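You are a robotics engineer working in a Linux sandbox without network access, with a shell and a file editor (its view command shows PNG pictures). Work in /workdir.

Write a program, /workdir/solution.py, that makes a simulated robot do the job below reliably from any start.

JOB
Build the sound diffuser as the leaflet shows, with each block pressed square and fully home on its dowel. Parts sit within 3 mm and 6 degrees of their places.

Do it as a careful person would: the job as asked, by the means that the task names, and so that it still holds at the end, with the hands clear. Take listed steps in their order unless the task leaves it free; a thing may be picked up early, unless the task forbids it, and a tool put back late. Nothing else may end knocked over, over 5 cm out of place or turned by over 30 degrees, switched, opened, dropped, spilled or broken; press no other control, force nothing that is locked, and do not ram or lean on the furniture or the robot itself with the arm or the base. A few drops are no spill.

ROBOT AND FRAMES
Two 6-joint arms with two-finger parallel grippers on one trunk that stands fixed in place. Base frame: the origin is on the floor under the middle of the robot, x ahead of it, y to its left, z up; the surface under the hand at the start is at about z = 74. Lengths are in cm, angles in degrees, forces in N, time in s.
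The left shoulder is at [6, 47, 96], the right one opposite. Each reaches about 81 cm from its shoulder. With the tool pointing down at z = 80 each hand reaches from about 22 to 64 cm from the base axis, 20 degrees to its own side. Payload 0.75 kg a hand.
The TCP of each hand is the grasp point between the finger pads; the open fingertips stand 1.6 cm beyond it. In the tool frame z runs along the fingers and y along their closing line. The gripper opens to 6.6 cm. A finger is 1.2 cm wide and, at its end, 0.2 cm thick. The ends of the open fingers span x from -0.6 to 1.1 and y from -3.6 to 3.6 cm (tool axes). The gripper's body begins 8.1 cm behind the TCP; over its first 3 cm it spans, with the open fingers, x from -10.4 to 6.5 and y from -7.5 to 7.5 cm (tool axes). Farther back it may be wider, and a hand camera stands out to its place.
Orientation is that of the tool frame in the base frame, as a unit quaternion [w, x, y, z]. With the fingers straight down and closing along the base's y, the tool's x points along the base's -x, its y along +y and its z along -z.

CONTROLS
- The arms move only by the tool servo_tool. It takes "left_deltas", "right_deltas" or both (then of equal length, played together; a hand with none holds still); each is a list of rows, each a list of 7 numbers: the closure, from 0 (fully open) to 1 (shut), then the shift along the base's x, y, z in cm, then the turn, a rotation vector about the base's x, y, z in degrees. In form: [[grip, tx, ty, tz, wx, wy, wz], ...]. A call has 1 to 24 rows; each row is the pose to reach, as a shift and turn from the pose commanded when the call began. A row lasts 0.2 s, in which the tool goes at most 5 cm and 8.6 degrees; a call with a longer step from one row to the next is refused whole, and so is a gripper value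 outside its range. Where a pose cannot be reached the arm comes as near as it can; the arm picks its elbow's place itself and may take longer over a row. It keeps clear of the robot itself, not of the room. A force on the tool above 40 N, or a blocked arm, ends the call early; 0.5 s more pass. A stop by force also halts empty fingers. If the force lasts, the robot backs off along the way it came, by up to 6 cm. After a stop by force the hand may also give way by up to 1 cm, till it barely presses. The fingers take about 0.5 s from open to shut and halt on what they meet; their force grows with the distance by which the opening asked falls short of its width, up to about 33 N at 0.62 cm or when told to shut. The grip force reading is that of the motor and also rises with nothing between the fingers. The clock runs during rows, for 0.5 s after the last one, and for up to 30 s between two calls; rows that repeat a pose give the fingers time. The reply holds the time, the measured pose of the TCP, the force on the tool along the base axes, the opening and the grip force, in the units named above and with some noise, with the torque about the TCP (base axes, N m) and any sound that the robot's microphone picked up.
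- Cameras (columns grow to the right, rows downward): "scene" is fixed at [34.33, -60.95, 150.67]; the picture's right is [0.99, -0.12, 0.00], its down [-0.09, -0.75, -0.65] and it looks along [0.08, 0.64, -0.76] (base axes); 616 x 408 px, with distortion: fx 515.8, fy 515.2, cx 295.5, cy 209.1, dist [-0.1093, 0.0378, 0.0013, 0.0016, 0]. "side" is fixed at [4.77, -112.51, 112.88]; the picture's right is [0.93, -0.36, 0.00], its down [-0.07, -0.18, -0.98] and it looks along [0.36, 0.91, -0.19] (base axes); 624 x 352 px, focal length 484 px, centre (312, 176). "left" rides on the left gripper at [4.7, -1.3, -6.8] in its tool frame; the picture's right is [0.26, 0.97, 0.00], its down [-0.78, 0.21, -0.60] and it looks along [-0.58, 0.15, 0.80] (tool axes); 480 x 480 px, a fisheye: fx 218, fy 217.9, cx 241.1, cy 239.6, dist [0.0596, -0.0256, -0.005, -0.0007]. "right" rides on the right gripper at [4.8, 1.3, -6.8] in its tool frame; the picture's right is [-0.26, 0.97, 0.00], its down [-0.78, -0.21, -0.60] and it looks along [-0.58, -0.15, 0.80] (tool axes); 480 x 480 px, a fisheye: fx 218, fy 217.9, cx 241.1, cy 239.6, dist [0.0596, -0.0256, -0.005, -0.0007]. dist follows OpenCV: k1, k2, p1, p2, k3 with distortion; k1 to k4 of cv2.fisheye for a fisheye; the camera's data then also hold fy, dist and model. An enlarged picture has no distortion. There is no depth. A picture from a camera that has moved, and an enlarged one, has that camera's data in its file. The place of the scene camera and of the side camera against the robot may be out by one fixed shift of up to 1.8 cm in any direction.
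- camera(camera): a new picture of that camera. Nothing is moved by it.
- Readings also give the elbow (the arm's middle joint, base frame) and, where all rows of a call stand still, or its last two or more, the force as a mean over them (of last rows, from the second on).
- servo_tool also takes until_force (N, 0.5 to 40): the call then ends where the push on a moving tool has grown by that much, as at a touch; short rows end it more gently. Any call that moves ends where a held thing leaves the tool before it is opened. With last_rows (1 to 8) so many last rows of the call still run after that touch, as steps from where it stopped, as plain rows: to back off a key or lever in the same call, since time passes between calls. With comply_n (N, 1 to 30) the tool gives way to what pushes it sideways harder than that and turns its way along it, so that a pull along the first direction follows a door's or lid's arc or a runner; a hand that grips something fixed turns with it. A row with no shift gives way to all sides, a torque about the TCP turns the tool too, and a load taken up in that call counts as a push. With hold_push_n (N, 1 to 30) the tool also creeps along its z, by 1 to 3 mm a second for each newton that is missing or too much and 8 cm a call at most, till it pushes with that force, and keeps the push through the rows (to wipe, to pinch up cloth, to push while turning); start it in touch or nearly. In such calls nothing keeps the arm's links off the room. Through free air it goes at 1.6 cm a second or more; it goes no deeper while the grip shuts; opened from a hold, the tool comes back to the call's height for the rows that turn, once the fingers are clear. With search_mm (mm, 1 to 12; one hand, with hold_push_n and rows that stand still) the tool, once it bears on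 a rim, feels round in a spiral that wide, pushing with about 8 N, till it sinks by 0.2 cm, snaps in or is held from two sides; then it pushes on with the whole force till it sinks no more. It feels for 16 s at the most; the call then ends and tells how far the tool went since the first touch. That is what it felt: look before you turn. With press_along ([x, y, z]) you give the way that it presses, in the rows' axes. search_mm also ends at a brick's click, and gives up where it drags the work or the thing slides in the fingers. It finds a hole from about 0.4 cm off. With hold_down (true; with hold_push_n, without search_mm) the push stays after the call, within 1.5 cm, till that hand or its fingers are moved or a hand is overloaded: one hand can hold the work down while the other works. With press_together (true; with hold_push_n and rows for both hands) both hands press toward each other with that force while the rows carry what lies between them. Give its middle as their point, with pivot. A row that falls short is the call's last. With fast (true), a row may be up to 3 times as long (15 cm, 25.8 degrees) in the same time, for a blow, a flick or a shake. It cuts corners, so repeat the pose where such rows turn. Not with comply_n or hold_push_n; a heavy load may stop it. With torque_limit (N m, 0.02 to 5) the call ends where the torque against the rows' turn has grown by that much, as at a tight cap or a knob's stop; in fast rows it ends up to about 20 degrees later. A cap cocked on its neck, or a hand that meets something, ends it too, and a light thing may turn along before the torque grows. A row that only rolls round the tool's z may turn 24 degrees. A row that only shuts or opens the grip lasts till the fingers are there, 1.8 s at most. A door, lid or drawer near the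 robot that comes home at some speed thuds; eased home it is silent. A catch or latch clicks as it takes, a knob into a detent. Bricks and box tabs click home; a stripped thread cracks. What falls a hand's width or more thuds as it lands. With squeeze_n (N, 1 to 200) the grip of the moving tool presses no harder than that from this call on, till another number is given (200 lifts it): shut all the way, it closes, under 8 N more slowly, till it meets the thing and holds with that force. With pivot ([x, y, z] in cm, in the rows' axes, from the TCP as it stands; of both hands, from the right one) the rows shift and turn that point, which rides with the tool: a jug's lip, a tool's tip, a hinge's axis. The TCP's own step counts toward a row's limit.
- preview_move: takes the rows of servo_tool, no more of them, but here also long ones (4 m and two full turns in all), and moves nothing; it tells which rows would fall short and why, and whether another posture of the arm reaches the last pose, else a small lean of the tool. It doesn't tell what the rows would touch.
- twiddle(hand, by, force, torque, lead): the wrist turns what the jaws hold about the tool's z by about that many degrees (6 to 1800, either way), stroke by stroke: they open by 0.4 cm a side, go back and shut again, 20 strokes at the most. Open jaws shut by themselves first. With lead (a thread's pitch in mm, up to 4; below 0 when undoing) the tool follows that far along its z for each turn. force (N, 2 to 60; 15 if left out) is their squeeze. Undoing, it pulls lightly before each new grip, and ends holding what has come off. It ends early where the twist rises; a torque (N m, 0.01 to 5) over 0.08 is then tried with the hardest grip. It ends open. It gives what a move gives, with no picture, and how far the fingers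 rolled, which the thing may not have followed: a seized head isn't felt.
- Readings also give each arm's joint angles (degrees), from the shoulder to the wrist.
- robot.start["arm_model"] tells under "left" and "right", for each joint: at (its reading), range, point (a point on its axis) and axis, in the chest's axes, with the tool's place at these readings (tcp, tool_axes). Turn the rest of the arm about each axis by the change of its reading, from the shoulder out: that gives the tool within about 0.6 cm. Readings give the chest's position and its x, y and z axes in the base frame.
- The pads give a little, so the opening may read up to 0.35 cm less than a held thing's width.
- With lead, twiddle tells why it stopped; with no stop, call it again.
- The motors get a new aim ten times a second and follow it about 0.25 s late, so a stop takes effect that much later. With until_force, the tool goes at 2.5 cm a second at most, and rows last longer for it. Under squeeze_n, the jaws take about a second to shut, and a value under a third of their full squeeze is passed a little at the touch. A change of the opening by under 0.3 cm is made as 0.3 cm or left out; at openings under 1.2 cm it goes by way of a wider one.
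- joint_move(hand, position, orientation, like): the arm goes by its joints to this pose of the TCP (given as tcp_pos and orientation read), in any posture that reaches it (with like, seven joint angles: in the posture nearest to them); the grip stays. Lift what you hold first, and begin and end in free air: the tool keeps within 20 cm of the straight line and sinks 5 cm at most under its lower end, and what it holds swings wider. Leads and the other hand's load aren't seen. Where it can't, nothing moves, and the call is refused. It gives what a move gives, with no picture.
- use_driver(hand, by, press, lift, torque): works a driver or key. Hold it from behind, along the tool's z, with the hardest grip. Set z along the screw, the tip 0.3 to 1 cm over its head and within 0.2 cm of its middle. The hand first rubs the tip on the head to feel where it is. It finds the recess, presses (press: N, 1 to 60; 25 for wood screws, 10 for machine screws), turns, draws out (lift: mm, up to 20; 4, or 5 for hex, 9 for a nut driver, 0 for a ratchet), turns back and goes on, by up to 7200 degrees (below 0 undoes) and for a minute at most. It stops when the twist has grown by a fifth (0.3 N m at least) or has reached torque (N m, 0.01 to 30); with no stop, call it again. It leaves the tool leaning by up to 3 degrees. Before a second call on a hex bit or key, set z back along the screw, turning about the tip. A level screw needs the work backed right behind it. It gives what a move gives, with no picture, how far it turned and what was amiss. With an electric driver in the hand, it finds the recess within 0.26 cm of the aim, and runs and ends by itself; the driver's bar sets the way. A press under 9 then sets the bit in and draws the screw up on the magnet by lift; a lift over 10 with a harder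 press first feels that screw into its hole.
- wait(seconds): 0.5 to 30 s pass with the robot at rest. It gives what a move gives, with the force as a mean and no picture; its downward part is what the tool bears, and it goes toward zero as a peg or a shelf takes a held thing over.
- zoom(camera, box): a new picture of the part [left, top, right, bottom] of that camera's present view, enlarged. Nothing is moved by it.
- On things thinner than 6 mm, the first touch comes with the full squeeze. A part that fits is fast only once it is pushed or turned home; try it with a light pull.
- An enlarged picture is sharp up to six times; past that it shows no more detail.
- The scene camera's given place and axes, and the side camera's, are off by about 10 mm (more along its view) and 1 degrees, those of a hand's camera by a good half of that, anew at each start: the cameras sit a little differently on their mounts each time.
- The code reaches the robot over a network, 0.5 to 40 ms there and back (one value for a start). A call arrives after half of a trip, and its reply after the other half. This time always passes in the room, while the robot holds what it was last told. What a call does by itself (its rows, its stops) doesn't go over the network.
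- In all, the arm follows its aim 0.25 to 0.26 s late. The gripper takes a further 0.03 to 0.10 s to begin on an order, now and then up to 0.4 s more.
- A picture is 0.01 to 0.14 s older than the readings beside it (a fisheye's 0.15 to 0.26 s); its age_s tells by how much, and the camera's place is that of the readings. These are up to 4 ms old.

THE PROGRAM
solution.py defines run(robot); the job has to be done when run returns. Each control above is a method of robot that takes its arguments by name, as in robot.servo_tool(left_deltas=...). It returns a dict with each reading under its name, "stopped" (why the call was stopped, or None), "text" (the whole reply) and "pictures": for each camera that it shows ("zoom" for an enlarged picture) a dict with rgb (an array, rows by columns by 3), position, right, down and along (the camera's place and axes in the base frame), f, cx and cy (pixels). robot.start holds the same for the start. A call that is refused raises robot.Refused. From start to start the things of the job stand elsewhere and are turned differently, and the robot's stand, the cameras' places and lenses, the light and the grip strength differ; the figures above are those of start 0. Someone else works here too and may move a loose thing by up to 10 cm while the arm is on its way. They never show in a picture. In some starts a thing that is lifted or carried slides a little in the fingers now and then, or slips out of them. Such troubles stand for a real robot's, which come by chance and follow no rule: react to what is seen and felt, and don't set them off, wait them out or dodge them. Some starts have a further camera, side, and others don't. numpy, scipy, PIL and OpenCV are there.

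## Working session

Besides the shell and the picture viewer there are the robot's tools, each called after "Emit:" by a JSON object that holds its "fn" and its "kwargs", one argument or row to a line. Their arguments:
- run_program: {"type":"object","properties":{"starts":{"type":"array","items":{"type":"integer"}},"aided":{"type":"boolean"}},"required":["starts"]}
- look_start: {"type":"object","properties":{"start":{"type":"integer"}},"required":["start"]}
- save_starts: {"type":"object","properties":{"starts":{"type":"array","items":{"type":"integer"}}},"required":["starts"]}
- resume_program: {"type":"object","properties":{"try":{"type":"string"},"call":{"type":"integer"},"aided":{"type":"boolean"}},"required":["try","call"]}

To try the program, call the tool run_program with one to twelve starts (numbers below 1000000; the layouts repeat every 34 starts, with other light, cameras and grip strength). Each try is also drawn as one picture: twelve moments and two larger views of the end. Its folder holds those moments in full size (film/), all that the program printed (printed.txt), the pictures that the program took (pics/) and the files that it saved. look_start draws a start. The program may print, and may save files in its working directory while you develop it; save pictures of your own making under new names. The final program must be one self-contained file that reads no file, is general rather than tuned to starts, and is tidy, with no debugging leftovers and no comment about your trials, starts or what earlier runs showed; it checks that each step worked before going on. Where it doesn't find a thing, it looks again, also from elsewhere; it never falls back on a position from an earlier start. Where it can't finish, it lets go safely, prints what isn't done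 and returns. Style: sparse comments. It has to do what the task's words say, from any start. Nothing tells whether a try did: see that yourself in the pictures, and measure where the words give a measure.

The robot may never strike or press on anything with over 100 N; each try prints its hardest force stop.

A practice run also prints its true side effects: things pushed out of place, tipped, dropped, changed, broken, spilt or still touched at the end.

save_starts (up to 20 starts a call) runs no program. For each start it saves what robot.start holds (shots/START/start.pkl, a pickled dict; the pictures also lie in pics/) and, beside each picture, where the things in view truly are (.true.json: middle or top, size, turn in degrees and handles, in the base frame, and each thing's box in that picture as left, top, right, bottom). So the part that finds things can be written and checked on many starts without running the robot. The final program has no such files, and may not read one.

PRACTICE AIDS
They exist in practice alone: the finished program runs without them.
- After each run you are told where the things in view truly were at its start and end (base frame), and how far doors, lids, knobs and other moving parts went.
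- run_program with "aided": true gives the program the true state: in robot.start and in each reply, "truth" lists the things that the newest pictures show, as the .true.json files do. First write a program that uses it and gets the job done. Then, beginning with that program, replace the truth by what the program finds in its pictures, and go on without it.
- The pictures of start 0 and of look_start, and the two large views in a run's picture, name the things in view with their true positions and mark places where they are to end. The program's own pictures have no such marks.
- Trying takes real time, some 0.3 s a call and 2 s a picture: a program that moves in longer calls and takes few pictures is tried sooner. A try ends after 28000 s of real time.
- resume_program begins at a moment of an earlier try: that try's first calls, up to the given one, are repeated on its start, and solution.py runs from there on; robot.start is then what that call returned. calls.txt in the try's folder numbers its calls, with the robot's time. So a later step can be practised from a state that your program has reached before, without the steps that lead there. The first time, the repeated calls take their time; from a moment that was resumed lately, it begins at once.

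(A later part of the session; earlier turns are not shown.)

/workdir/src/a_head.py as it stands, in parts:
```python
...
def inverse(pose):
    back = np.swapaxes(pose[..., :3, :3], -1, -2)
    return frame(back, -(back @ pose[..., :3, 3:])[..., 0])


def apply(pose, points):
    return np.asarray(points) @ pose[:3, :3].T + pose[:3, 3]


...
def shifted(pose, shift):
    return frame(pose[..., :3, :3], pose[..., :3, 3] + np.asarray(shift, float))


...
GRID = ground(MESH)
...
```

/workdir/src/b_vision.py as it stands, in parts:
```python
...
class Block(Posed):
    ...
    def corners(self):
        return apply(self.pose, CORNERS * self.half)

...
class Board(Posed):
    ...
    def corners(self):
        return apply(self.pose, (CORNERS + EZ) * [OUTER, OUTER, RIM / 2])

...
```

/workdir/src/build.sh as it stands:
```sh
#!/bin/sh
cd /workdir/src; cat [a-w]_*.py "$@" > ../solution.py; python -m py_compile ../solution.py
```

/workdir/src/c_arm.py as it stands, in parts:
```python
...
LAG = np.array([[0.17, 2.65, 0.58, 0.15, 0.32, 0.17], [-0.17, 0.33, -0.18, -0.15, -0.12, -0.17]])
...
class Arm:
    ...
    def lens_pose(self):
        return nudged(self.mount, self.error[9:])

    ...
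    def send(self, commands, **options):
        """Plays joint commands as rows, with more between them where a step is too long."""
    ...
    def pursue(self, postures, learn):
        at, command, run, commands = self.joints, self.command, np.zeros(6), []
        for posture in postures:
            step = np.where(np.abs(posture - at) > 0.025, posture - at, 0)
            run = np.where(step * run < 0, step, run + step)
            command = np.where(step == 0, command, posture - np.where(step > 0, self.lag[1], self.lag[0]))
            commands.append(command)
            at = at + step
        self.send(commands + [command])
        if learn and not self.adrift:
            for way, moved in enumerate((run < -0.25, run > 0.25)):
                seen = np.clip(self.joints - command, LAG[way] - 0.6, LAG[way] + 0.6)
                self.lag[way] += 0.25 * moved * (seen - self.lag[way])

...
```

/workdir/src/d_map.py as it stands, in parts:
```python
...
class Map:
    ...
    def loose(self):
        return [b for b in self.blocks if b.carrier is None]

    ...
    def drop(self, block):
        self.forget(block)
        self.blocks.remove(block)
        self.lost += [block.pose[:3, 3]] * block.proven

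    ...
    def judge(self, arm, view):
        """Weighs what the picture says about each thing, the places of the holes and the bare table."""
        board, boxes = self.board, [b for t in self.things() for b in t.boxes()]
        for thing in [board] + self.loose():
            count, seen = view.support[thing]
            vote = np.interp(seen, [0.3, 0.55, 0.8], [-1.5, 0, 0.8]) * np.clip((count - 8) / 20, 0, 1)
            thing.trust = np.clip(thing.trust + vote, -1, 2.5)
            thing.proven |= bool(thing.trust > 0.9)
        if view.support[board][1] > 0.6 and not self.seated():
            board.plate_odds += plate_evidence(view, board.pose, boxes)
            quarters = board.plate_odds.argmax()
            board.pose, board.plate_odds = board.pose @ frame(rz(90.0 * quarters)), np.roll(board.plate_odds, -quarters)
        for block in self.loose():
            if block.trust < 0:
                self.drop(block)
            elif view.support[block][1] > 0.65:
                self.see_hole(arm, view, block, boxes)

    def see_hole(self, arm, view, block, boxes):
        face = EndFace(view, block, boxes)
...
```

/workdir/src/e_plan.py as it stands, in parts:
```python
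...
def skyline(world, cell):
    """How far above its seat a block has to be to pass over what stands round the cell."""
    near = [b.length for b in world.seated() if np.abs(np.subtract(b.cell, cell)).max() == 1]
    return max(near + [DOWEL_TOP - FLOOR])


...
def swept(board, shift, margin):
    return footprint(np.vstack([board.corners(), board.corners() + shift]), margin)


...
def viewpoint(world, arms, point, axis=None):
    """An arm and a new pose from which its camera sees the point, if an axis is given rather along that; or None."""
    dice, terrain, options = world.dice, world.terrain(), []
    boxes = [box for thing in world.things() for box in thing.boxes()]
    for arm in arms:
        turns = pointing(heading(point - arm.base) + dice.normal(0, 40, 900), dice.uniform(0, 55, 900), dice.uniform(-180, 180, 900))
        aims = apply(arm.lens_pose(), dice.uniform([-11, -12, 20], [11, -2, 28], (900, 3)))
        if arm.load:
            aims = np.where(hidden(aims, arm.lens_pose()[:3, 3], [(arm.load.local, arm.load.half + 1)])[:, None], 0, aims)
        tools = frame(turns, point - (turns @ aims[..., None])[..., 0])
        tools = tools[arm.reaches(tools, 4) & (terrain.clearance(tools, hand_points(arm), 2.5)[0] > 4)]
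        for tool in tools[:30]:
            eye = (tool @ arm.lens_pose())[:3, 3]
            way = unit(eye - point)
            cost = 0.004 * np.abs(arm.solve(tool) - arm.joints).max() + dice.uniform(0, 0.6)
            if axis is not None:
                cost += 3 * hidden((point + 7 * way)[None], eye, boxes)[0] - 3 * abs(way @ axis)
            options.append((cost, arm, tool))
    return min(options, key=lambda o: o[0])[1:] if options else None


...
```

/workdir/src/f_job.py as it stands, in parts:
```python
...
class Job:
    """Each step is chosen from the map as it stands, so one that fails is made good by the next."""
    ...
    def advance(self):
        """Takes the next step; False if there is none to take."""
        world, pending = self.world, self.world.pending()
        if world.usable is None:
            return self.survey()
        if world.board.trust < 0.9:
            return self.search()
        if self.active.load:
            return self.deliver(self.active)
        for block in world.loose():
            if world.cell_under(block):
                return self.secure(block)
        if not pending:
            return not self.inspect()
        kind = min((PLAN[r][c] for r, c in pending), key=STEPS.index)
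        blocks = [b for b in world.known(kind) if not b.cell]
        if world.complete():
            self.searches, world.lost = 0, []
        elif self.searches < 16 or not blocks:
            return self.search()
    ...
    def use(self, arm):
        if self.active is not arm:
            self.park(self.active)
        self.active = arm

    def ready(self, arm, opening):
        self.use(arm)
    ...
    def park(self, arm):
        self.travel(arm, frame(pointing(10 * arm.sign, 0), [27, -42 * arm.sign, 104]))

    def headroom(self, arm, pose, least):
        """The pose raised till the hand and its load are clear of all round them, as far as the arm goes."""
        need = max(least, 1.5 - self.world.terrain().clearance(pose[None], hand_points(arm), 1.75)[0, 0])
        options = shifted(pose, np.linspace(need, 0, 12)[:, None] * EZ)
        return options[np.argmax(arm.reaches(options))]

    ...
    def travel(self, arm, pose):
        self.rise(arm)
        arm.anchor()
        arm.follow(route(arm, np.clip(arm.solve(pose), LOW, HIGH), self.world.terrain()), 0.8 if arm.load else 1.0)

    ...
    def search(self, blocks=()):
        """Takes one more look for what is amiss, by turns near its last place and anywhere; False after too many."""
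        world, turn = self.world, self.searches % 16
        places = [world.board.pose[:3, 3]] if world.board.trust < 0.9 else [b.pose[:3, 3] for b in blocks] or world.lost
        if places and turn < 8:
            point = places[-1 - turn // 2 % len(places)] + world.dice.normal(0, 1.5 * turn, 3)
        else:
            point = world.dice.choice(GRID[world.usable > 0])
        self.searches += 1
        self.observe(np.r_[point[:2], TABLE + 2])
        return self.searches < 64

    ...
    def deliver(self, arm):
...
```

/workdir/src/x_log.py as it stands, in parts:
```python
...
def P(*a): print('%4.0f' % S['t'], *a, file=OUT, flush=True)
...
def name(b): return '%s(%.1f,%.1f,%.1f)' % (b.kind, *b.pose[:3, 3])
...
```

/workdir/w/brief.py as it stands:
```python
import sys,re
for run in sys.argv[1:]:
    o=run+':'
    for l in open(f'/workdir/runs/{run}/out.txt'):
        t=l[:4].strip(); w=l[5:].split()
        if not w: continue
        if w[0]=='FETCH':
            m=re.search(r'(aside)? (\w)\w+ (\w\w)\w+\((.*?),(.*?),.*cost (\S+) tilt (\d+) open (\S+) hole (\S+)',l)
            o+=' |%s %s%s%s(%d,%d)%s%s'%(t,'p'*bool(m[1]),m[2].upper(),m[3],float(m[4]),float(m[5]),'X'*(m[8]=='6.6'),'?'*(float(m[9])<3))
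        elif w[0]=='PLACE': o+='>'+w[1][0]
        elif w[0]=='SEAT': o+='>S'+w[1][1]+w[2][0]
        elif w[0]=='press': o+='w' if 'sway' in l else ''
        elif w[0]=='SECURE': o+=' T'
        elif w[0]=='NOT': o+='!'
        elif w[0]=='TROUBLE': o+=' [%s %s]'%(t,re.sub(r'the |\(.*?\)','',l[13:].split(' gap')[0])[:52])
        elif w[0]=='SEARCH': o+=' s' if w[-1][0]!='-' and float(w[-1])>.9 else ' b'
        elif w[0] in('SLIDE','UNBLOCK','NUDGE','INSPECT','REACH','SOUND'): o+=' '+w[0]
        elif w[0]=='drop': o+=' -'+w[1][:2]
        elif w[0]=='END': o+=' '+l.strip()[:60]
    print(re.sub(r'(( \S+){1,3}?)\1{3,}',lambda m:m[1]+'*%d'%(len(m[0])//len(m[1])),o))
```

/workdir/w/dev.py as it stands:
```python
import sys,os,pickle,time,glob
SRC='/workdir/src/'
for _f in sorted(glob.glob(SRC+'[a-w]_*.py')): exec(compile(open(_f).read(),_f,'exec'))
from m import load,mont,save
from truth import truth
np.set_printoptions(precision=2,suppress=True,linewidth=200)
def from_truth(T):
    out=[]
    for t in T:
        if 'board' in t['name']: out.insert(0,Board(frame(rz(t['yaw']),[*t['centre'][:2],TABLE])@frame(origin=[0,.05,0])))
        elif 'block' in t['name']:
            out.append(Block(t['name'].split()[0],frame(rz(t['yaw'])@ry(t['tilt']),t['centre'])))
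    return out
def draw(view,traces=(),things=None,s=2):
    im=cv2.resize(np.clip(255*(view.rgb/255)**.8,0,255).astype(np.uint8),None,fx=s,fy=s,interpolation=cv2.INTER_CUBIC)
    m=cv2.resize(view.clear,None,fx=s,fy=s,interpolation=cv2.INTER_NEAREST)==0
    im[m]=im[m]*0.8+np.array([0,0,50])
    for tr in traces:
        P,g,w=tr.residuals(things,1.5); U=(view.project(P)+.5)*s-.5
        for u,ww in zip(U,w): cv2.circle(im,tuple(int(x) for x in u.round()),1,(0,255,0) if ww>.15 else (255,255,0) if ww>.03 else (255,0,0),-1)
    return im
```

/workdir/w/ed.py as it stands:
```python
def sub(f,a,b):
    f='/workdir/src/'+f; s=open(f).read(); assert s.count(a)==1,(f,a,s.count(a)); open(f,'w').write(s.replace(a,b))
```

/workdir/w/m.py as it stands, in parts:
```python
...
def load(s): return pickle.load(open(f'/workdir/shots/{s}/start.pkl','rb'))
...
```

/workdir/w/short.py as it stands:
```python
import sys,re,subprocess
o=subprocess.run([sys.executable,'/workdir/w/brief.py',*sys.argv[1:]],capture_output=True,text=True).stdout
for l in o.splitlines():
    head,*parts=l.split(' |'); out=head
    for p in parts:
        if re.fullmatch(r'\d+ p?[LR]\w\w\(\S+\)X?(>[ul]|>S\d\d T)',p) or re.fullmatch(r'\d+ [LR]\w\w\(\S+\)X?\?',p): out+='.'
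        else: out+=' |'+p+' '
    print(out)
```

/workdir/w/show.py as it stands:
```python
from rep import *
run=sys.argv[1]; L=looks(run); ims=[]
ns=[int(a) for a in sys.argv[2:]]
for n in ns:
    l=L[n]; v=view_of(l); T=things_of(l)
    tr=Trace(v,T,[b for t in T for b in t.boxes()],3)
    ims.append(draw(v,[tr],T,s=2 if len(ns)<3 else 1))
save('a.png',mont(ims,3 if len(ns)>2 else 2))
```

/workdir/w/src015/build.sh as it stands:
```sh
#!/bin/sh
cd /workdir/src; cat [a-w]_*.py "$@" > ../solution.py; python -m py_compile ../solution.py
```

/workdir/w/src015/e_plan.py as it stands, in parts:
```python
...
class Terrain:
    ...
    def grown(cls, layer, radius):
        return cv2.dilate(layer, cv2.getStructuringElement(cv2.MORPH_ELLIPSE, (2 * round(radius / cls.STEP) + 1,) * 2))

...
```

```bash
cd /workdir/w; python - <<'E'
from ed import sub
sub('f_job.py','''        if self.active is not arm:
            self.park(self.active)
        self.active = arm
''','''        if self.active is not arm:
            self.park(self.active)
            arm.adrift = True  # a stop resets the commanded pose of the idle hand too
        self.active = arm
''')
sub('c_arm.py','''        if learn and not self.adrift:
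            for way''','''        self.adrift |= bool(learn and (np.abs(self.joints - command - np.clip(self.joints - command, *LAG[::-1])) > 0.9).any())
        if learn and not self.adrift:
            for way''')
sub('d_map.py','''        for block in self.loose():
            if block.trust < 0:
                self.drop(block)
''','''        for block in self.loose():
            if block.trust > 2:
                (_, right, _), (far, left, _) = block.corners().min(0), block.corners().max(0)
                self.bounds = (min(self.bounds[0], right), max(self.bounds[1], left), max(self.bounds[2], far + 1.5))
            if block.trust < 0:
                self.drop(block)
''')
sub('d_map.py','''            vote = np.interp(seen, [0.3, 0.55, 0.8], [-1.5, 0, 0.8]) * np.clip((count - 8) / 20, 0, 1)
''','''            vote = np.interp(seen, [0.3, 0.55, 0.8], [-1.5, 0, 0.8])
            vote *= np.clip((count - 8) / (250 if thing is board and vote < 0 else 20), 0, 1)
''')
sub('f_job.py','''        if world.board.trust < 0.9:
            return self.search()
        if self.active.load:
            return self.deliver(self.active)
''','''        if world.board.trust < 0.9:
            if self.searches < 3 or not self.active.load:
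                return self.search()
            self.errand = ((), swept(world.board, 0, 8.0))
        if self.active.load:
            return self.deliver(self.active)
''')
sub('f_job.py','''            point = world.dice.choice(GRID[world.usable > 0])
        self.searches += 1
''','''            point = world.dice.choice(GRID[world.area > 0])
        self.searches += 1
        if self.searches == 12:
            world.area = grown(world.usable, 12.0)
''')
sub('e_plan.py','''        aims = apply(arm.lens_pose(), dice.uniform([-11, -12, 20], [11, -2, 28], (900, 3)))
''','''        wide = 22 if arm.load else 11
        aims = apply(arm.lens_pose(), dice.uniform([-wide, -12, 20], [wide, -2, 28], (900, 3)))
''')
E
python show.py 023_start21 218 219 220 221 222 223; grep -n "TROUBLE stopped in row . (left hand): the force\|TROUBLE stopped in row .. (left hand): the force" -B9 ../runs/023_start2[12]/out.txt | cut -c1-210;  awk '$1>=74 && $1<=104' ../runs/022_start14/out.txt | cut -c1-200
```

```text
../runs/023_start21/out.txt-567-1350    v251 c845 l n14 sup 0.91/310 slack 0.08/0.09
../runs/023_start21/out.txt-568-1352    drop orange(53.9,27.1,76.0)
../runs/023_start21/out.txt-569-1352    v252 c847 l n14 sup 0.92/287 slack 0.05/0.11 +orange(54.1,26.8,76.0)
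../runs/023_start21/out.txt-570-1352 FETCH  left orange(54.1,26.8,76.0) cost 2.2 tilt 45 open 5.0 hole 5.2 q [ -3.  57.  67. -46.  76. 123.]
../runs/023_start21/out.txt-571-1357    drop orange(54.1,26.8,76.0)
../runs/023_start21/out.txt-572-1357    v253 c851 l n14 sup 0.92/338 slack 0.03/0.05 +orange(54.5,27.0,76.0)
../runs/023_start21/out.txt-573-1357 FETCH  left orange(54.5,27.0,76.0) cost 1.9 tilt 45 open 5.0 hole 5.2 q [ -6.  58.  65. -47.  76. 122.]
../runs/023_start21/out.txt-574-1359    v254 c853 l n14 sup 0.92/417 slack 0.02/0.09
../runs/023_start21/out.txt-575-1361    v255 c855 l n14 sup 0.92/373 slack 0.11/0.12
../runs/023_start21/out.txt:576:1363 TROUBLE stopped in row 7 (left hand): the force on the tool passed its limit at 40 N (the readings are from after the  gap 5.02 [-1.9  0.3  2.6]
--
../runs/023_start22/out.txt-409-1054 SECURE orange(35.9,-10.1,80.5) [-0.01 -0.01 -0.02 -0.04 -0.22  0.47]
../runs/023_start22/out.txt-410-1057    v181 c659 r n14 sup 0.92/664 slack 0.02/0.07
../runs/023_start22/out.txt-411-1059       line miss [0.02 0.15 0.12]
../runs/023_start22/out.txt-412-1063       bear True 5.1 [-3.8 -3.5  0.2] stopped in row 16 (right hand): the force on the tool changed by as much as was asked; the miss [-0.05  0.09  0.  ]
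../runs/023_start22/out.txt-413-1066    v182 c664 r n14 sup 0.93/717 slack 0.04/0.01
../runs/023_start22/out.txt-414-1066    fixed [-0.01 -0.01 -0.02  0.06 -0.07  0.35]
../runs/023_start22/out.txt-415-1066 FETCH  left orange(36.9,35.5,76.0) cost 2.1 tilt 45 open 5.0 hole 8.0 q [ -2.  43.  98. -27.  78. 153.]
../runs/023_start22/out.txt-416-1079    v183 c669 l n14 sup 0.90/184 slack 0.07/0.08
../runs/023_start22/out.txt-417-1080    v184 c671 l n14 sup 0.85/177 slack 0.03/0.08
../runs/023_start22/out.txt:418:1082 TROUBLE stopped in row 5 (left hand): the force on the tool passed its limit at 48 N (the readings are from after the  gap 5.13 [-11.3   3.1  21.1]
  74    v014 c45 l n14 sup 0.94/647 slack 0.04/0.14
  74 SURVEYED [-62.25  30.25  73.05] cr2.5/8.0 cr2.5/8.0 te2.5/2.7 te2.5/0.0 te2.5/4.1 or2.5/4.0 or2.5/4.0 or2.5/4.0 br2.5/0.5 cr2.5/8.0 or2.5/6.5 br2.5/4.8 br2.5/1.0 cr2.5/8.0
  74 FETCH aside right orange(37.2,-30.6,76.0) cost 1.0 tilt 0 open 5.0 hole 4.0 q [ 26.  24. 120.   4.  36.  32.]
  89    v015 c50 r n14 sup 0.93/202 slack 0.08/0.09
  91    v016 c52 r n14 sup 0.94/176 slack 0.04/0.07
  93       line miss [-0.18 -0.06 -0.06]
  94       gap 3.91
  96 TROUBLE stopped in row 5 (right hand): the force on the tool passed its limit at 40 N (the readings are from after the gap 3.88 [-0.8  0.7  2.3]
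  98 PLACE lying [ 53.71 -45.89] 0 tilt 0
 103 TROUBLE the block has left the fingers gap 0.0 [-11.2   0.2   1.8]
 103    drop orange(53.6,-45.9,78.4)
```

```bash
cd /workdir/src; ./build.sh x_log.py; cd ../w; (OMP_NUM_THREADS=1 python mock.py 25 &  OMP_NUM_THREADS=1 python mock.py 27; wait)
```

```text
27 left 0 mv 30 park 4 X 2  sim 1171 cpu 34 r [-13. -14.]
25 left 0 mv 33 park 7 X 1  sim 1208 cpu 43 r [-12.  -7.]
```

Emit:
{"fn": "run_program", "kwargs": {
  "starts": [25,27,28,29,30,31,32,33],
  "aided": true
}}

```text
start 25: the program ran to its end; ended at 1425 s after 909 calls; force stops 0; side effects: none; picture: runs/024_start25/film.png
truly, at the start (base frame, cm): diffuser board middle [48.9, -1.5, 75.7], turned -90.0 degrees; cream block middle [45.4, -18.4, 75.5], turned 170.0 degrees; cream block middle [30.0, -11.0, 75.5], turned 38.0 degrees; cream block middle [33.9, 9.5, 75.5], turned -54.0 degrees; cream block middle [55.6, 15.0, 75.5], turned 116.0 degrees; teal block middle [34.7, -18.9, 76.0], turned -36.0 degrees; teal block middle [34.1, 19.2, 76.0], turned -132.0 degrees; teal block middle [33.1, -2.5, 76.0], turned -83.0 degrees; orange block middle [62.3, 13.2, 76.0], turned -86.0 degrees; orange block middle [46.7, -27.8, 76.0], turned 152.0 degrees; orange block middle [45.3, 14.4, 76.0], turned -18.0 degrees; orange block middle [49.1, 24.9, 76.0], turned -39.0 degrees; brown block middle [33.0, -30.8, 76.0], turned 98.0 degrees; brown block middle [61.9, -23.8, 76.0], turned 136.0 degrees; brown block middle [56.9, -15.1, 76.0], turned -10.0 degrees; green plug middle [38.1, 30.5, 74.6], turned -90.0 degrees
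truly, at the end (base frame, cm): diffuser board middle [37.7, 6.8, 75.7], turned -104.0 degrees; cream block middle [35.2, 5.3, 77.5], turned 166.0 degrees; cream block middle [42.2, -0.8, 77.5], turned 76.0 degrees; cream block middle [33.3, 14.3, 77.5], turned 166.0 degrees; cream block middle [40.3, 8.3, 77.5], turned -15.0 degrees; teal block middle [30.2, 2.3, 79.0], turned 165.0 degrees; teal block middle [37.3, 13.3, 79.0], turned -15.0 degrees; teal block middle [39.2, 4.2, 79.0], turned 165.0 degrees; orange block middle [41.3, 12.3, 80.5], turned 165.0 degrees; orange block middle [34.2, 1.3, 80.5], turned 166.0 degrees; orange block middle [43.2, 3.2, 80.5], turned -105.0 degrees; orange block middle [32.2, 10.3, 80.5], turned -104.0 degrees; brown block middle [38.2, 0.2, 82.0], turned -104.0 degrees; brown block middle [36.3, 9.3, 82.0], turned -105.0 degrees; brown block middle [44.3, 7.2, 82.0], turned -14.0 degrees; blue plug middle [38.1, 43.0, 74.6], turned -90.0 degrees

start 27: the program ran to its end; ended at 1329 s after 855 calls; force stops 1, the hardest at 40 N; side effects: none; picture: runs/024_start27/film.png
truly, at the start (base frame, cm): diffuser board middle [53.9, 3.5, 75.7], turned -90.0 degrees; cream block middle [57.2, -22.6, 75.5], turned -12.0 degrees; cream block middle [38.8, 4.2, 75.5], turned -73.0 degrees; cream block middle [37.9, 12.5, 75.5], turned 145.0 degrees; cream block middle [41.8, 20.5, 75.5], turned 44.0 degrees; teal block middle [35.5, -5.1, 76.0], turned -20.0 degrees; teal block middle [38.1, 29.3, 76.0], turned -131.0 degrees; teal block middle [67.4, 31.3, 76.0], turned 167.0 degrees; orange block middle [55.4, 28.4, 76.0], turned 143.0 degrees; orange block middle [43.0, -25.6, 76.0], turned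 36.0 degrees; orange block middle [48.6, 19.3, 78.5], turned -100.0 degrees; orange block middle [63.1, 18.1, 76.0], turned -140.0 degrees; brown block middle [45.4, -12.7, 76.0], turned 65.0 degrees; brown block middle [58.5, -14.8, 76.0], turned -163.0 degrees; brown block middle [70.3, -27.4, 76.0], turned 85.0 degrees; green plug middle [43.1, 35.5, 74.6], turned -90.0 degrees
truly, at the end (base frame, cm): diffuser board middle [41.0, -10.2, 75.7], turned -86.0 degrees; cream block middle [43.0, -8.0, 77.5], turned 94.0 degrees; cream block middle [47.7, -16.0, 77.5], turned 4.0 degrees; cream block middle [39.1, -12.4, 77.5], turned 95.0 degrees; cream block middle [34.4, -4.4, 77.5], turned 4.0 degrees; teal block middle [43.3, -12.1, 79.0], turned -87.0 degrees; teal block middle [38.6, -4.1, 79.0], turned -179.0 degrees; teal block middle [35.3, -16.8, 79.0], turned -86.0 degrees; orange block middle [47.4, -11.8, 80.5], turned 4.0 degrees; orange block middle [42.7, -3.8, 80.5], turned -176.0 degrees; orange block middle [34.7, -8.5, 80.5], turned -176.0 degrees; orange block middle [39.4, -16.5, 80.5], turned 4.0 degrees; brown block middle [43.6, -16.3, 82.0], turned -176.0 degrees; brown block middle [47.1, -7.7, 82.0], turned -86.0 degrees; brown block middle [38.9, -8.3, 82.0], turned -86.0 degrees; blue plug middle [43.1, 44.0, 74.6], turned -90.0 degrees

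start 28: the program ran to its end; ended at 1470 s after 944 calls; force stops 1, the hardest at 40 N; side effects: none; picture: runs/024_start28/film.png
truly, at the start (base frame, cm): diffuser board middle [48.9, -6.5, 75.7], turned -90.0 degrees; cream block middle [48.4, -21.5, 75.5], turned 72.0 degrees; cream block middle [32.6, -6.8, 75.5], turned 177.0 degrees; cream block middle [31.2, 2.0, 75.5], turned 52.0 degrees; cream block middle [59.0, 22.6, 75.5], turned -151.0 degrees; teal block middle [39.5, -20.8, 76.0], turned -85.0 degrees; teal block middle [33.2, 12.2, 76.0], turned -104.0 degrees; teal block middle [43.2, 20.2, 76.0], turned -168.0 degrees; orange block middle [62.8, -6.7, 76.0], turned 69.0 degrees; orange block middle [37.3, -36.3, 76.0], turned 70.0 degrees; orange block middle [46.8, 11.8, 76.0], turned 142.0 degrees; orange block middle [63.1, 8.0, 76.0], turned 97.0 degrees; brown block middle [58.5, -29.5, 76.0], turned -52.0 degrees; brown block middle [63.7, -18.4, 76.0], turned 83.0 degrees; brown block middle [46.8, -32.4, 76.0], turned 88.0 degrees; green plug middle [38.1, 25.5, 74.6], turned -90.0 degrees
truly, at the end (base frame, cm): diffuser board middle [36.5, -6.0, 75.7], turned -77.0 degrees; cream block middle [38.1, -3.5, 77.5], turned -166.0 degrees; cream block middle [29.0, -1.3, 77.5], turned 13.0 degrees; cream block middle [35.0, -8.5, 77.5], turned 104.0 degrees; cream block middle [44.0, -10.6, 77.5], turned 14.0 degrees; teal block middle [31.9, -13.4, 79.0], turned 13.0 degrees; teal block middle [39.0, -7.5, 79.0], turned 105.0 degrees; teal block middle [33.1, -0.4, 79.0], turned -167.0 degrees; orange block middle [43.0, -6.6, 80.5], turned -167.0 degrees; orange block middle [30.0, -5.4, 80.5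], turned 13.0 degrees; orange block middle [37.1, 0.6, 80.5], turned 13.0 degrees; orange block middle [35.9, -12.5, 80.5], turned 104.0 degrees; brown block middle [39.9, -11.6, 82.0], turned -167.0 degrees; brown block middle [34.0, -4.4, 82.0], turned -77.0 degrees; brown block middle [42.1, -2.5, 82.0], turned 103.0 degrees; blue plug middle [38.1, 38.0, 74.6], turned -90.0 degrees

start 29: the program ran to its end; ended at 1532 s after 953 calls; force stops 0; side effects: none; picture: runs/024_start29/film.png
truly, at the start (base frame, cm): diffuser board middle [49.0, -11.5, 75.7], turned -90.0 degrees; cream block middle [34.5, -33.3, 75.5], turned 19.0 degrees; cream block middle [33.8, -20.7, 75.5], turned -56.0 degrees; cream block middle [55.0, 10.2, 75.5], turned 137.0 degrees; cream block middle [43.5, 13.9, 75.5], turned -69.0 degrees; teal block middle [51.0, -27.8, 76.0], turned 27.0 degrees; teal block middle [62.5, 7.4, 76.0], turned 112.0 degrees; teal block middle [63.2, -2.0, 76.0], turned -47.0 degrees; orange block middle [34.6, -6.3, 76.0], turned -23.0 degrees; orange block middle [62.8, -16.7, 76.0], turned 79.0 degrees; orange block middle [38.8, 5.4, 78.5], turned -124.0 degrees; orange block middle [49.4, 2.7, 76.0], turned 0.0 degrees; brown block middle [42.8, -30.8, 76.0], turned 87.0 degrees; brown block middle [61.0, -33.5, 76.0], turned 57.0 degrees; brown block middle [46.4, -42.0, 76.0], turned 166.0 degrees; green plug middle [38.0, 20.5, 74.6], turned -90.0 degrees
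truly, at the end (base frame, cm): diffuser board middle [48.6, -28.5, 75.7], turned -74.0 degrees; cream block middle [50.1, -25.9, 77.5], turned 16.0 degrees; cream block middle [47.2, -31.1, 77.5], turned 106.0 degrees; cream block middle [56.4, -32.8, 77.5], turned -164.0 degrees; cream block middle [41.0, -24.2, 77.5], turned 106.0 degrees; teal block middle [44.4, -36.2, 79.0], turned -74.0 degrees; teal block middle [51.2, -29.9, 79.0], turned -164.0 degrees; teal block middle [45.0, -23.1, 79.0], turned -165.0 degrees; orange block middle [55.2, -28.8, 80.5], turned -163.0 degrees; orange block middle [48.4, -35.1, 80.5], turned -164.0 degrees; orange block middle [42.1, -28.2, 80.5], turned -75.0 degrees; orange block middle [49.0, -21.9, 80.5], turned 106.0 degrees; brown block middle [54.1, -24.8, 82.0], turned 16.0 degrees; brown block middle [52.4, -33.9, 82.0], turned -74.0 degrees; brown block middle [46.1, -27.1, 82.0], turned 105.0 degrees; blue plug middle [38.0, 33.0, 74.6], turned -90.0 degrees

start 30: the program ran to its end; ended at 1462 s after 947 calls; force stops 0; side effects: none; picture: runs/024_start30/film.png
truly, at the start (base frame, cm): diffuser board middle [49.0, -1.5, 75.7], turned -90.0 degrees; cream block middle [28.8, -20.3, 75.5], turned -94.0 degrees; cream block middle [35.3, -16.0, 75.5], turned -127.0 degrees; cream block middle [52.5, 14.9, 75.5], turned -167.0 degrees; cream block middle [63.4, 6.7, 75.5], turned -64.0 degrees; teal block middle [31.8, -5.7, 76.0], turned -169.0 degrees; teal block middle [43.2, 16.2, 76.0], turned 150.0 degrees; teal block middle [61.6, 14.8, 76.0], turned -1.0 degrees; orange block middle [62.9, 23.6, 76.0], turned -79.0 degrees; orange block middle [65.2, -21.0, 76.0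], turned 62.0 degrees; orange block middle [32.4, 12.4, 76.0], turned -156.0 degrees; orange block middle [33.2, 2.4, 76.0], turned 51.0 degrees; brown block middle [44.4, -16.2, 76.0], turned 151.0 degrees; brown block middle [54.9, -22.9, 76.0], turned -94.0 degrees; brown block middle [44.5, -23.5, 76.0], turned -38.0 degrees; green plug middle [38.0, 30.5, 74.6], turned -90.0 degrees
truly, at the end (base frame, cm): diffuser board middle [38.1, -7.8, 75.7], turned -107.0 degrees; cream block middle [40.7, -6.4, 77.5], turned -107.0 degrees; cream block middle [35.5, -9.2, 77.5], turned -17.0 degrees; cream block middle [34.0, 0.0, 77.5], turned -108.0 degrees; cream block middle [42.2, -15.6, 77.5], turned -107.0 degrees; teal block middle [38.0, -1.2, 79.0], turned 163.0 degrees; teal block middle [39.5, -10.4, 79.0], turned 161.0 degrees; teal block middle [30.3, -11.9, 79.0], turned 162.0 degrees; orange block middle [32.8, -4.0, 80.5], turned -17.0 degrees; orange block middle [34.3, -13.1, 80.5], turned -107.0 degrees; orange block middle [41.9, -2.5, 80.5], turned 73.0 degrees; orange block middle [43.4, -11.6, 80.5], turned 164.0 degrees; brown block middle [44.7, -7.7, 82.0], turned 163.0 degrees; brown block middle [36.7, -5.2, 82.0], turned 162.0 degrees; brown block middle [38.2, -14.4, 82.0], turned 163.0 degrees; blue plug middle [38.0, 43.0, 74.6], turned -90.0 degrees

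start 31: the program ran to its end; ended at 1306 s after 872 calls; force stops 1, the hardest at 40 N; side effects: none; picture: runs/024_start31/film.png
truly, at the start (base frame, cm): diffuser board middle [52.8, -11.3, 75.7], turned -97.0 degrees; cream block middle [32.0, -31.7, 75.5], turned -72.0 degrees; cream block middle [30.4, -24.1, 75.5], turned 34.0 degrees; cream block middle [36.2, -5.6, 75.5], turned -87.0 degrees; cream block middle [64.1, 11.1, 75.5], turned -76.0 degrees; teal block middle [35.0, -15.6, 76.0], turned -12.0 degrees; teal block middle [47.5, 16.1, 76.0], turned 127.0 degrees; teal block middle [42.9, 5.7, 76.0], turned 89.0 degrees; orange block middle [33.0, 6.2, 76.0], turned 150.0 degrees; orange block middle [39.1, -41.2, 76.0], turned 19.0 degrees; orange block middle [55.5, 7.9, 76.0], turned -76.0 degrees; orange block middle [49.0, 6.2, 78.5], turned -90.0 degrees; brown block middle [59.2, -36.0, 76.0], turned -169.0 degrees; brown block middle [45.2, -36.7, 80.0], turned -110.0 degrees; brown block middle [49.7, -26.7, 76.0], turned 175.0 degrees; green plug middle [38.1, 20.5, 74.6], turned -90.0 degrees
truly, at the end (base frame, cm): diffuser board middle [38.3, -10.5, 75.7], turned -84.0 degrees; cream block middle [36.5, -12.8, 77.5], turned -173.0 degrees; cream block middle [45.2, -16.0, 77.5], turned 100.0 degrees; cream block middle [40.1, -8.2, 77.5], turned -174.0 degrees; cream block middle [31.4, -5.0, 77.5], turned 7.0 degrees; teal block middle [40.6, -12.4, 79.0], turned -174.0 degrees; teal block middle [35.6, -4.6, 79.0], turned -174.0 degrees; teal block middle [32.8, -17.4, 79.0], turned 96.0 degrees; orange block middle [39.7, -4.1, 80.5], turned 7.0 degrees; orange block middle [36.9, -17.0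, 80.5], turned -174.0 degrees; orange block middle [44.7, -11.9, 80.5], turned -83.0 degrees; orange block middle [31.9, -9.2, 80.5], turned -174.0 degrees; brown block middle [44.3, -7.8, 82.0], turned -84.0 degrees; brown block middle [41.1, -16.5, 82.0], turned -83.0 degrees; brown block middle [36.0, -8.7, 82.0], turned -83.0 degrees; green plug middle [38.1, 24.5, 74.6], turned -90.0 degrees

start 32: the program ran to its end; ended at 1645 s after 1055 calls; force stops 0; side effects: none; picture: runs/024_start32/film.png
truly, at the start (base frame, cm): diffuser board middle [53.9, -1.5, 75.7], turned -90.0 degrees; cream block middle [35.7, -27.4, 75.5], turned -176.0 degrees; cream block middle [35.7, -20.1, 75.5], turned -133.0 degrees; cream block middle [51.0, 13.0, 75.5], turned 29.0 degrees; cream block middle [35.8, 5.3, 75.5], turned 85.0 degrees; teal block middle [43.2, -16.0, 76.0], turned 98.0 degrees; teal block middle [44.1, 16.8, 77.0], turned -83.0 degrees; teal block middle [57.5, 23.1, 76.0], turned -15.0 degrees; orange block middle [67.9, 21.9, 76.0], turned -80.0 degrees; orange block middle [37.0, -8.0, 76.0], turned -11.0 degrees; orange block middle [47.2, 23.8, 76.0], turned 14.0 degrees; orange block middle [63.8, 13.1, 76.0], turned -2.0 degrees; brown block middle [52.1, -16.2, 76.0], turned -16.0 degrees; brown block middle [65.3, -24.4, 76.0], turned 27.0 degrees; brown block middle [49.1, -25.1, 76.0], turned 27.0 degrees; green plug middle [43.1, 30.5, 74.6], turned -90.0 degrees
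truly, at the end (base frame, cm): diffuser board middle [49.6, -26.1, 75.7], turned -65.0 degrees; cream block middle [50.7, -23.4, 77.5], turned 116.0 degrees; cream block middle [57.9, -29.2, 77.5], turned -155.0 degrees; cream block middle [41.4, -23.0, 77.5], turned 23.0 degrees; cream block middle [48.6, -28.9, 77.5], turned 25.0 degrees; teal block middle [46.6, -34.4, 79.0], turned -154.0 degrees; teal block middle [45.2, -21.3, 79.0], turned -65.0 degrees; teal block middle [52.4, -27.1, 79.0], turned 115.0 degrees; orange block middle [43.1, -26.8, 80.5], turned 115.0 degrees; orange block middle [50.3, -32.6, 80.5], turned -155.0 degrees; orange block middle [56.2, -25.4, 80.5], turned 115.0 degrees; orange block middle [48.9, -19.6, 80.5], turned 25.0 degrees; brown block middle [54.4, -21.6, 82.0], turned 115.0 degrees; brown block middle [46.9, -25.1, 82.0], turned -65.0 degrees; brown block middle [54.1, -30.9, 82.0], turned -155.0 degrees; blue plug middle [43.1, 39.0, 74.6], turned -90.0 degrees

start 33: the program ran to its end; ended at 1319 s after 860 calls; force stops 0; side effects: none; picture: runs/024_start33/film.png
truly, at the start (base frame, cm): diffuser board middle [48.9, -16.5, 75.7], turned -90.0 degrees; cream block middle [32.1, -16.8, 75.5], turned -115.0 degrees; cream block middle [48.9, -46.9, 75.5], turned -167.0 degrees; cream block middle [32.3, 7.0, 75.5], turned -24.0 degrees; cream block middle [34.2, -0.4, 75.5], turned 153.0 degrees; teal block middle [34.1, -45.1, 76.0], turned 123.0 degrees; teal block middle [32.7, -7.1, 76.0], turned -171.0 degrees; teal block middle [62.1, 5.2, 76.0], turned 168.0 degrees; orange block middle [44.3, 10.0, 76.0], turned 166.0 degrees; orange block middle [57.6, -40.0, 76.0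], turned -43.0 degrees; orange block middle [61.1, -2.1, 76.0], turned 170.0 degrees; orange block middle [47.2, -0.5, 76.0], turned -173.0 degrees; brown block middle [40.9, -32.6, 76.0], turned -158.0 degrees; brown block middle [33.4, -26.5, 76.0], turned -178.0 degrees; brown block middle [60.9, -30.8, 76.0], turned 174.0 degrees; green plug middle [38.1, 15.5, 74.6], turned -90.0 degrees
truly, at the end (base frame, cm): diffuser board middle [48.7, -27.5, 75.7], turned -78.0 degrees; cream block middle [50.4, -25.1, 77.5], turned -168.0 degrees; cream block middle [56.1, -32.3, 77.5], turned 12.0 degrees; cream block middle [41.4, -22.7, 77.5], turned -76.0 degrees; cream block middle [47.1, -30.0, 77.5], turned -78.0 degrees; teal block middle [51.2, -29.1, 79.0], turned -79.0 degrees; teal block middle [43.9, -34.9, 79.0], turned 103.0 degrees; teal block middle [45.5, -21.8, 79.0], turned 102.0 degrees; orange block middle [48.0, -34.0, 80.5], turned -167.0 degrees; orange block middle [42.2, -26.7, 80.5], turned -78.0 degrees; orange block middle [49.5, -21.0, 80.5], turned 100.0 degrees; orange block middle [55.3, -28.3, 80.5], turned -168.0 degrees; brown block middle [52.1, -33.2, 82.0], turned 12.0 degrees; brown block middle [46.3, -25.9, 82.0], turned -168.0 degrees; brown block middle [54.4, -24.2, 82.0], turned -168.0 degrees; blue plug middle [38.1, 28.0, 74.6], turned -90.0 degrees
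```

```bash
cd /workdir/w; python short.py $(cd ../runs; ls -d 024_*); grep -h -B4 "force on the tool passed" ../runs/024_*/out.txt | cut -c1-180; grep -h "fixed" ../runs/024_*/out.txt | python -c "
import sys,re,numpy as np
a=np.array([re.search(r'\[(.*?)\]',l)[1].split() for l in sys.stdin],float); print(len(a),np.abs(a).max(0),a.std(0).round(2),np.sort(np.abs(a[:,5]))[-6:])"
```

```text
024_start25: -br -br |73 pLcr(34,9)>u>u . |129 pLor(45,14)>l SLIDE b -or b  |196 pLte(34,19)>u SLIDE [254 stopped in row 10 : held thing left tool; commanded ] b ...... |527 Rte(36,-8)>S33w T .. |674 Ror(47,-27)>S23w T ...... |1008 Lor(42,21)>u>u ....... |1343 Lbr(56,13)>S01w T INSPECT 1425 END cpu 96 steps 94 pending [] 
024_start27:... |169 pLcr(38,3)>u SLIDE b b . |276 Lcr(41,20)>S30w T  |328 Rcr(37,12)>S22w T ................... |1243 Rbr(49,-26)>S21 T INSPECT 1329 END cpu 88 steps 86 pending [] 
024_start28:. |106 pRcr(31,1)>u SLIDE [140 stopped in row 9 : held thing left tool; commanded p] b SLIDE b b . |220 Rcr(53,-33)>S22 T -cr  |269 Rcr(33,-28)>S30w T .. |366 Rcr(40,9)>S03w T  |420 Lte(43,20)>S20w T .... |644 Rte(34,9)>S12ww T .................. |1392 Rbr(43,-22)>S21 T INSPECT 1470 END cpu 95 steps 99 pending [] 
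024_start29: |73 pRte(50,-27)?>l  |109 pRor(34,-6)?>l . |160 pRbr(60,-33)X?>l  |197 pRor(62,-16)>l SLIDE b b ..... |496 Rcr(33,-7)>S30w T . |584 Rte(39,-11)>S12w T .... |819 Rte(48,-10)>S20w T  |867 Ror(38,5)>S31w T ............. |1447 Rbr(46,-41)X>S21 T INSPECT 1532 END cpu 81 steps 98 pending [] 
024_start30:. |106 pRor(33,3)?>l . |158 pRbr(44,-15)>l SLIDE [211 stopped in row 11 : held thing left tool; commanded ] b  |219 pRbr(45,-23)?>l SLIDE [261 stopped in row 12 : held thing left tool; commanded ] b  |270 Rcr(29,-19)>S11w T . |367 Lcr(52,15)>S30w T . |443 Rcr(39,6)>S03w T ....................... |1389 Rbr(52,-17)>S21 T INSPECT 1462 END cpu 98 steps 99 pending [] 
024_start31:. |114 pRte(35,-15)?>l SLIDE [162 stopped in row 11 : held thing left tool; commanded ] b  |170 pRcr(30,-24)>u SLIDE [203 stopped in row 12 : held thing left tool; commanded ] b ........ |507 Lte(47,16)>S20w T .... |801 Lor(55,8) -br>l s s ..... |1019 Rbr(45,-36) [1029 stopped in row 5 : held thing left tool; commanded p] -br s ..... |1226 Rbr(44,-27)>S21 T INSPECT 1306 END cpu 73 steps 92 pending [] 
024_start32:. |104 pRbr(52,-16) -br .... |211 pRbr(65,-24)>l SLIDE [260 stopped in row 8 : held thing left tool; commanded p] b  |268 pRcr(35,-20)>u SLIDE [375 stopped in row 14 : held thing left tool; commanded ] b b . |425 Rcr(35,5)>S22w T .. |552 Rcr(39,2)>S30w T  |606 Lte(44,17) -br>u s s s .. |721 Rte(47,-8)>S33w T .. |829 Rte(41,-11)>S12w T ....... |1171 Lor(68,22)X? -or ..... |1299 Rbr(57,-47) -br . |1320 Rbr(57,-47) [1329 hand met something on its way down]  |1331 Rbr(57,-47) -br>u ..... |1574 Rbr(48,-7)>S21 T INSPECT 1644 END cpu 105 steps 116 pending [] 
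024_start33: s |77 pRor(58,-40) -or  |93 pRor(54,-35)? -br>l  |113 pRbr(33,-26)?>l . |160 pRbr(41,-32)X -br  |166 pRbr(41,-32)X?>l SLIDE b b  |215 Rcr(32,-16)>S11w T  |262 Rcr(34,0) -te>S22w T . |360 Rcr(49,-47)X -br>S03 T  |413 Rte(32,-8) -te s  |422 Rte(34,-45)>S12w T .. |522 Rte(37,4)>S20 -br T -or .. |617 Rte(48,-9)>S33w T ....... |963 Ror(39,-12)>S10w T ..... |1237 Rbr(45,-8)>S13 T INSPECT 1319 END cpu 78 steps 94 pending [] 
 818    v138 c519 r n14 sup 0.92/715 slack 0.06/0.10
 818 SECURE orange(42.6,-4.2,80.5) [-0.02  0.03 -0.05 -0.12  0.01 -0.08]
 820    v139 c522 r n14 sup 0.93/763 slack 0.03/0.05
 822       line miss [-0.   -0.05 -0.03]
 826       bear True 6.2 [-5.  -8.3 -1.1] stopped in row 15 (right hand): the force on the tool passed its limit at 40 N (the readin miss [-0.01 -0.06 -0.02]
--
1104    v192 c708 r n14 sup 0.92/738 slack 0.05/0.02
1104 SECURE orange(43.5,-6.8,80.5) [ 0.04  0.07 -0.06  0.33 -0.16 -0.01]
1107    v193 c711 r n14 sup 0.91/834 slack 0.05/0.06
1109       line miss [ 0.08  0.03 -0.01]
1113       bear True 9.2 [1.8 1.2 0.8] stopped in row 15 (right hand): the force on the tool passed its limit at 40 N (the readin miss [ 0.06  0.04 -0.01]
--
 790    v138 c514 l n14 sup 0.94/637 slack 0.01/0.05
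 790 SECURE orange(40.0,-3.8,80.5) [ 0.01  0.01  0.   -0.18 -0.44  0.32]
 792    v139 c517 l n14 sup 0.89/619 slack 0.03/0.08
 794       line miss [ 0.06 -0.01  0.1 ]
 798       bear True 7.1 [-10.4  13.5  -2.6] stopped in row 18 (left hand): the force on the tool passed its limit at 40 N (the reading miss [0.06 0.06 0.11]
112 [0.13 0.12 0.17 1.03 0.98 3.1 ] [0.03 0.03 0.06 0.34 0.27 0.62] [1.23 1.26 1.5  1.74 2.13 3.1 ]
```

```bash
cd /workdir/src; cat > x_fault.py <<'E'

seat1 = Job.seat; S['seats'] = 0
def seat(J, arm, home, cell):
    S['seats'] += 1; dice = np.random.default_rng(int(abs(arm.joints[0]) * 100))
    if S['seats'] in (2, 7, 11, 16):
        goal = shifted(J.world.board.pose @ home @ inverse(arm.load.local), [*dice.uniform(-4, 4, 2), 0])
        J.travel(arm, J.headroom(arm, goal, skyline(J.world, cell) + 2.5))
        P('INJECT', name(arm.load))
        S['robot'].servo_tool(**{arm.side + '_deltas': [[0.2, 0, 0, 0, 0, 0, 0]] * 2})
        arm.send([arm.command])
    return seat1(J, arm, home, cell)
Job.seat = seat
E
./build.sh x_log.py x_fault.py; sed -i "s/'REACH','SOUND')/'REACH','SOUND','INJECT')/" ../w/brief.py
```

```text
(no output)
```

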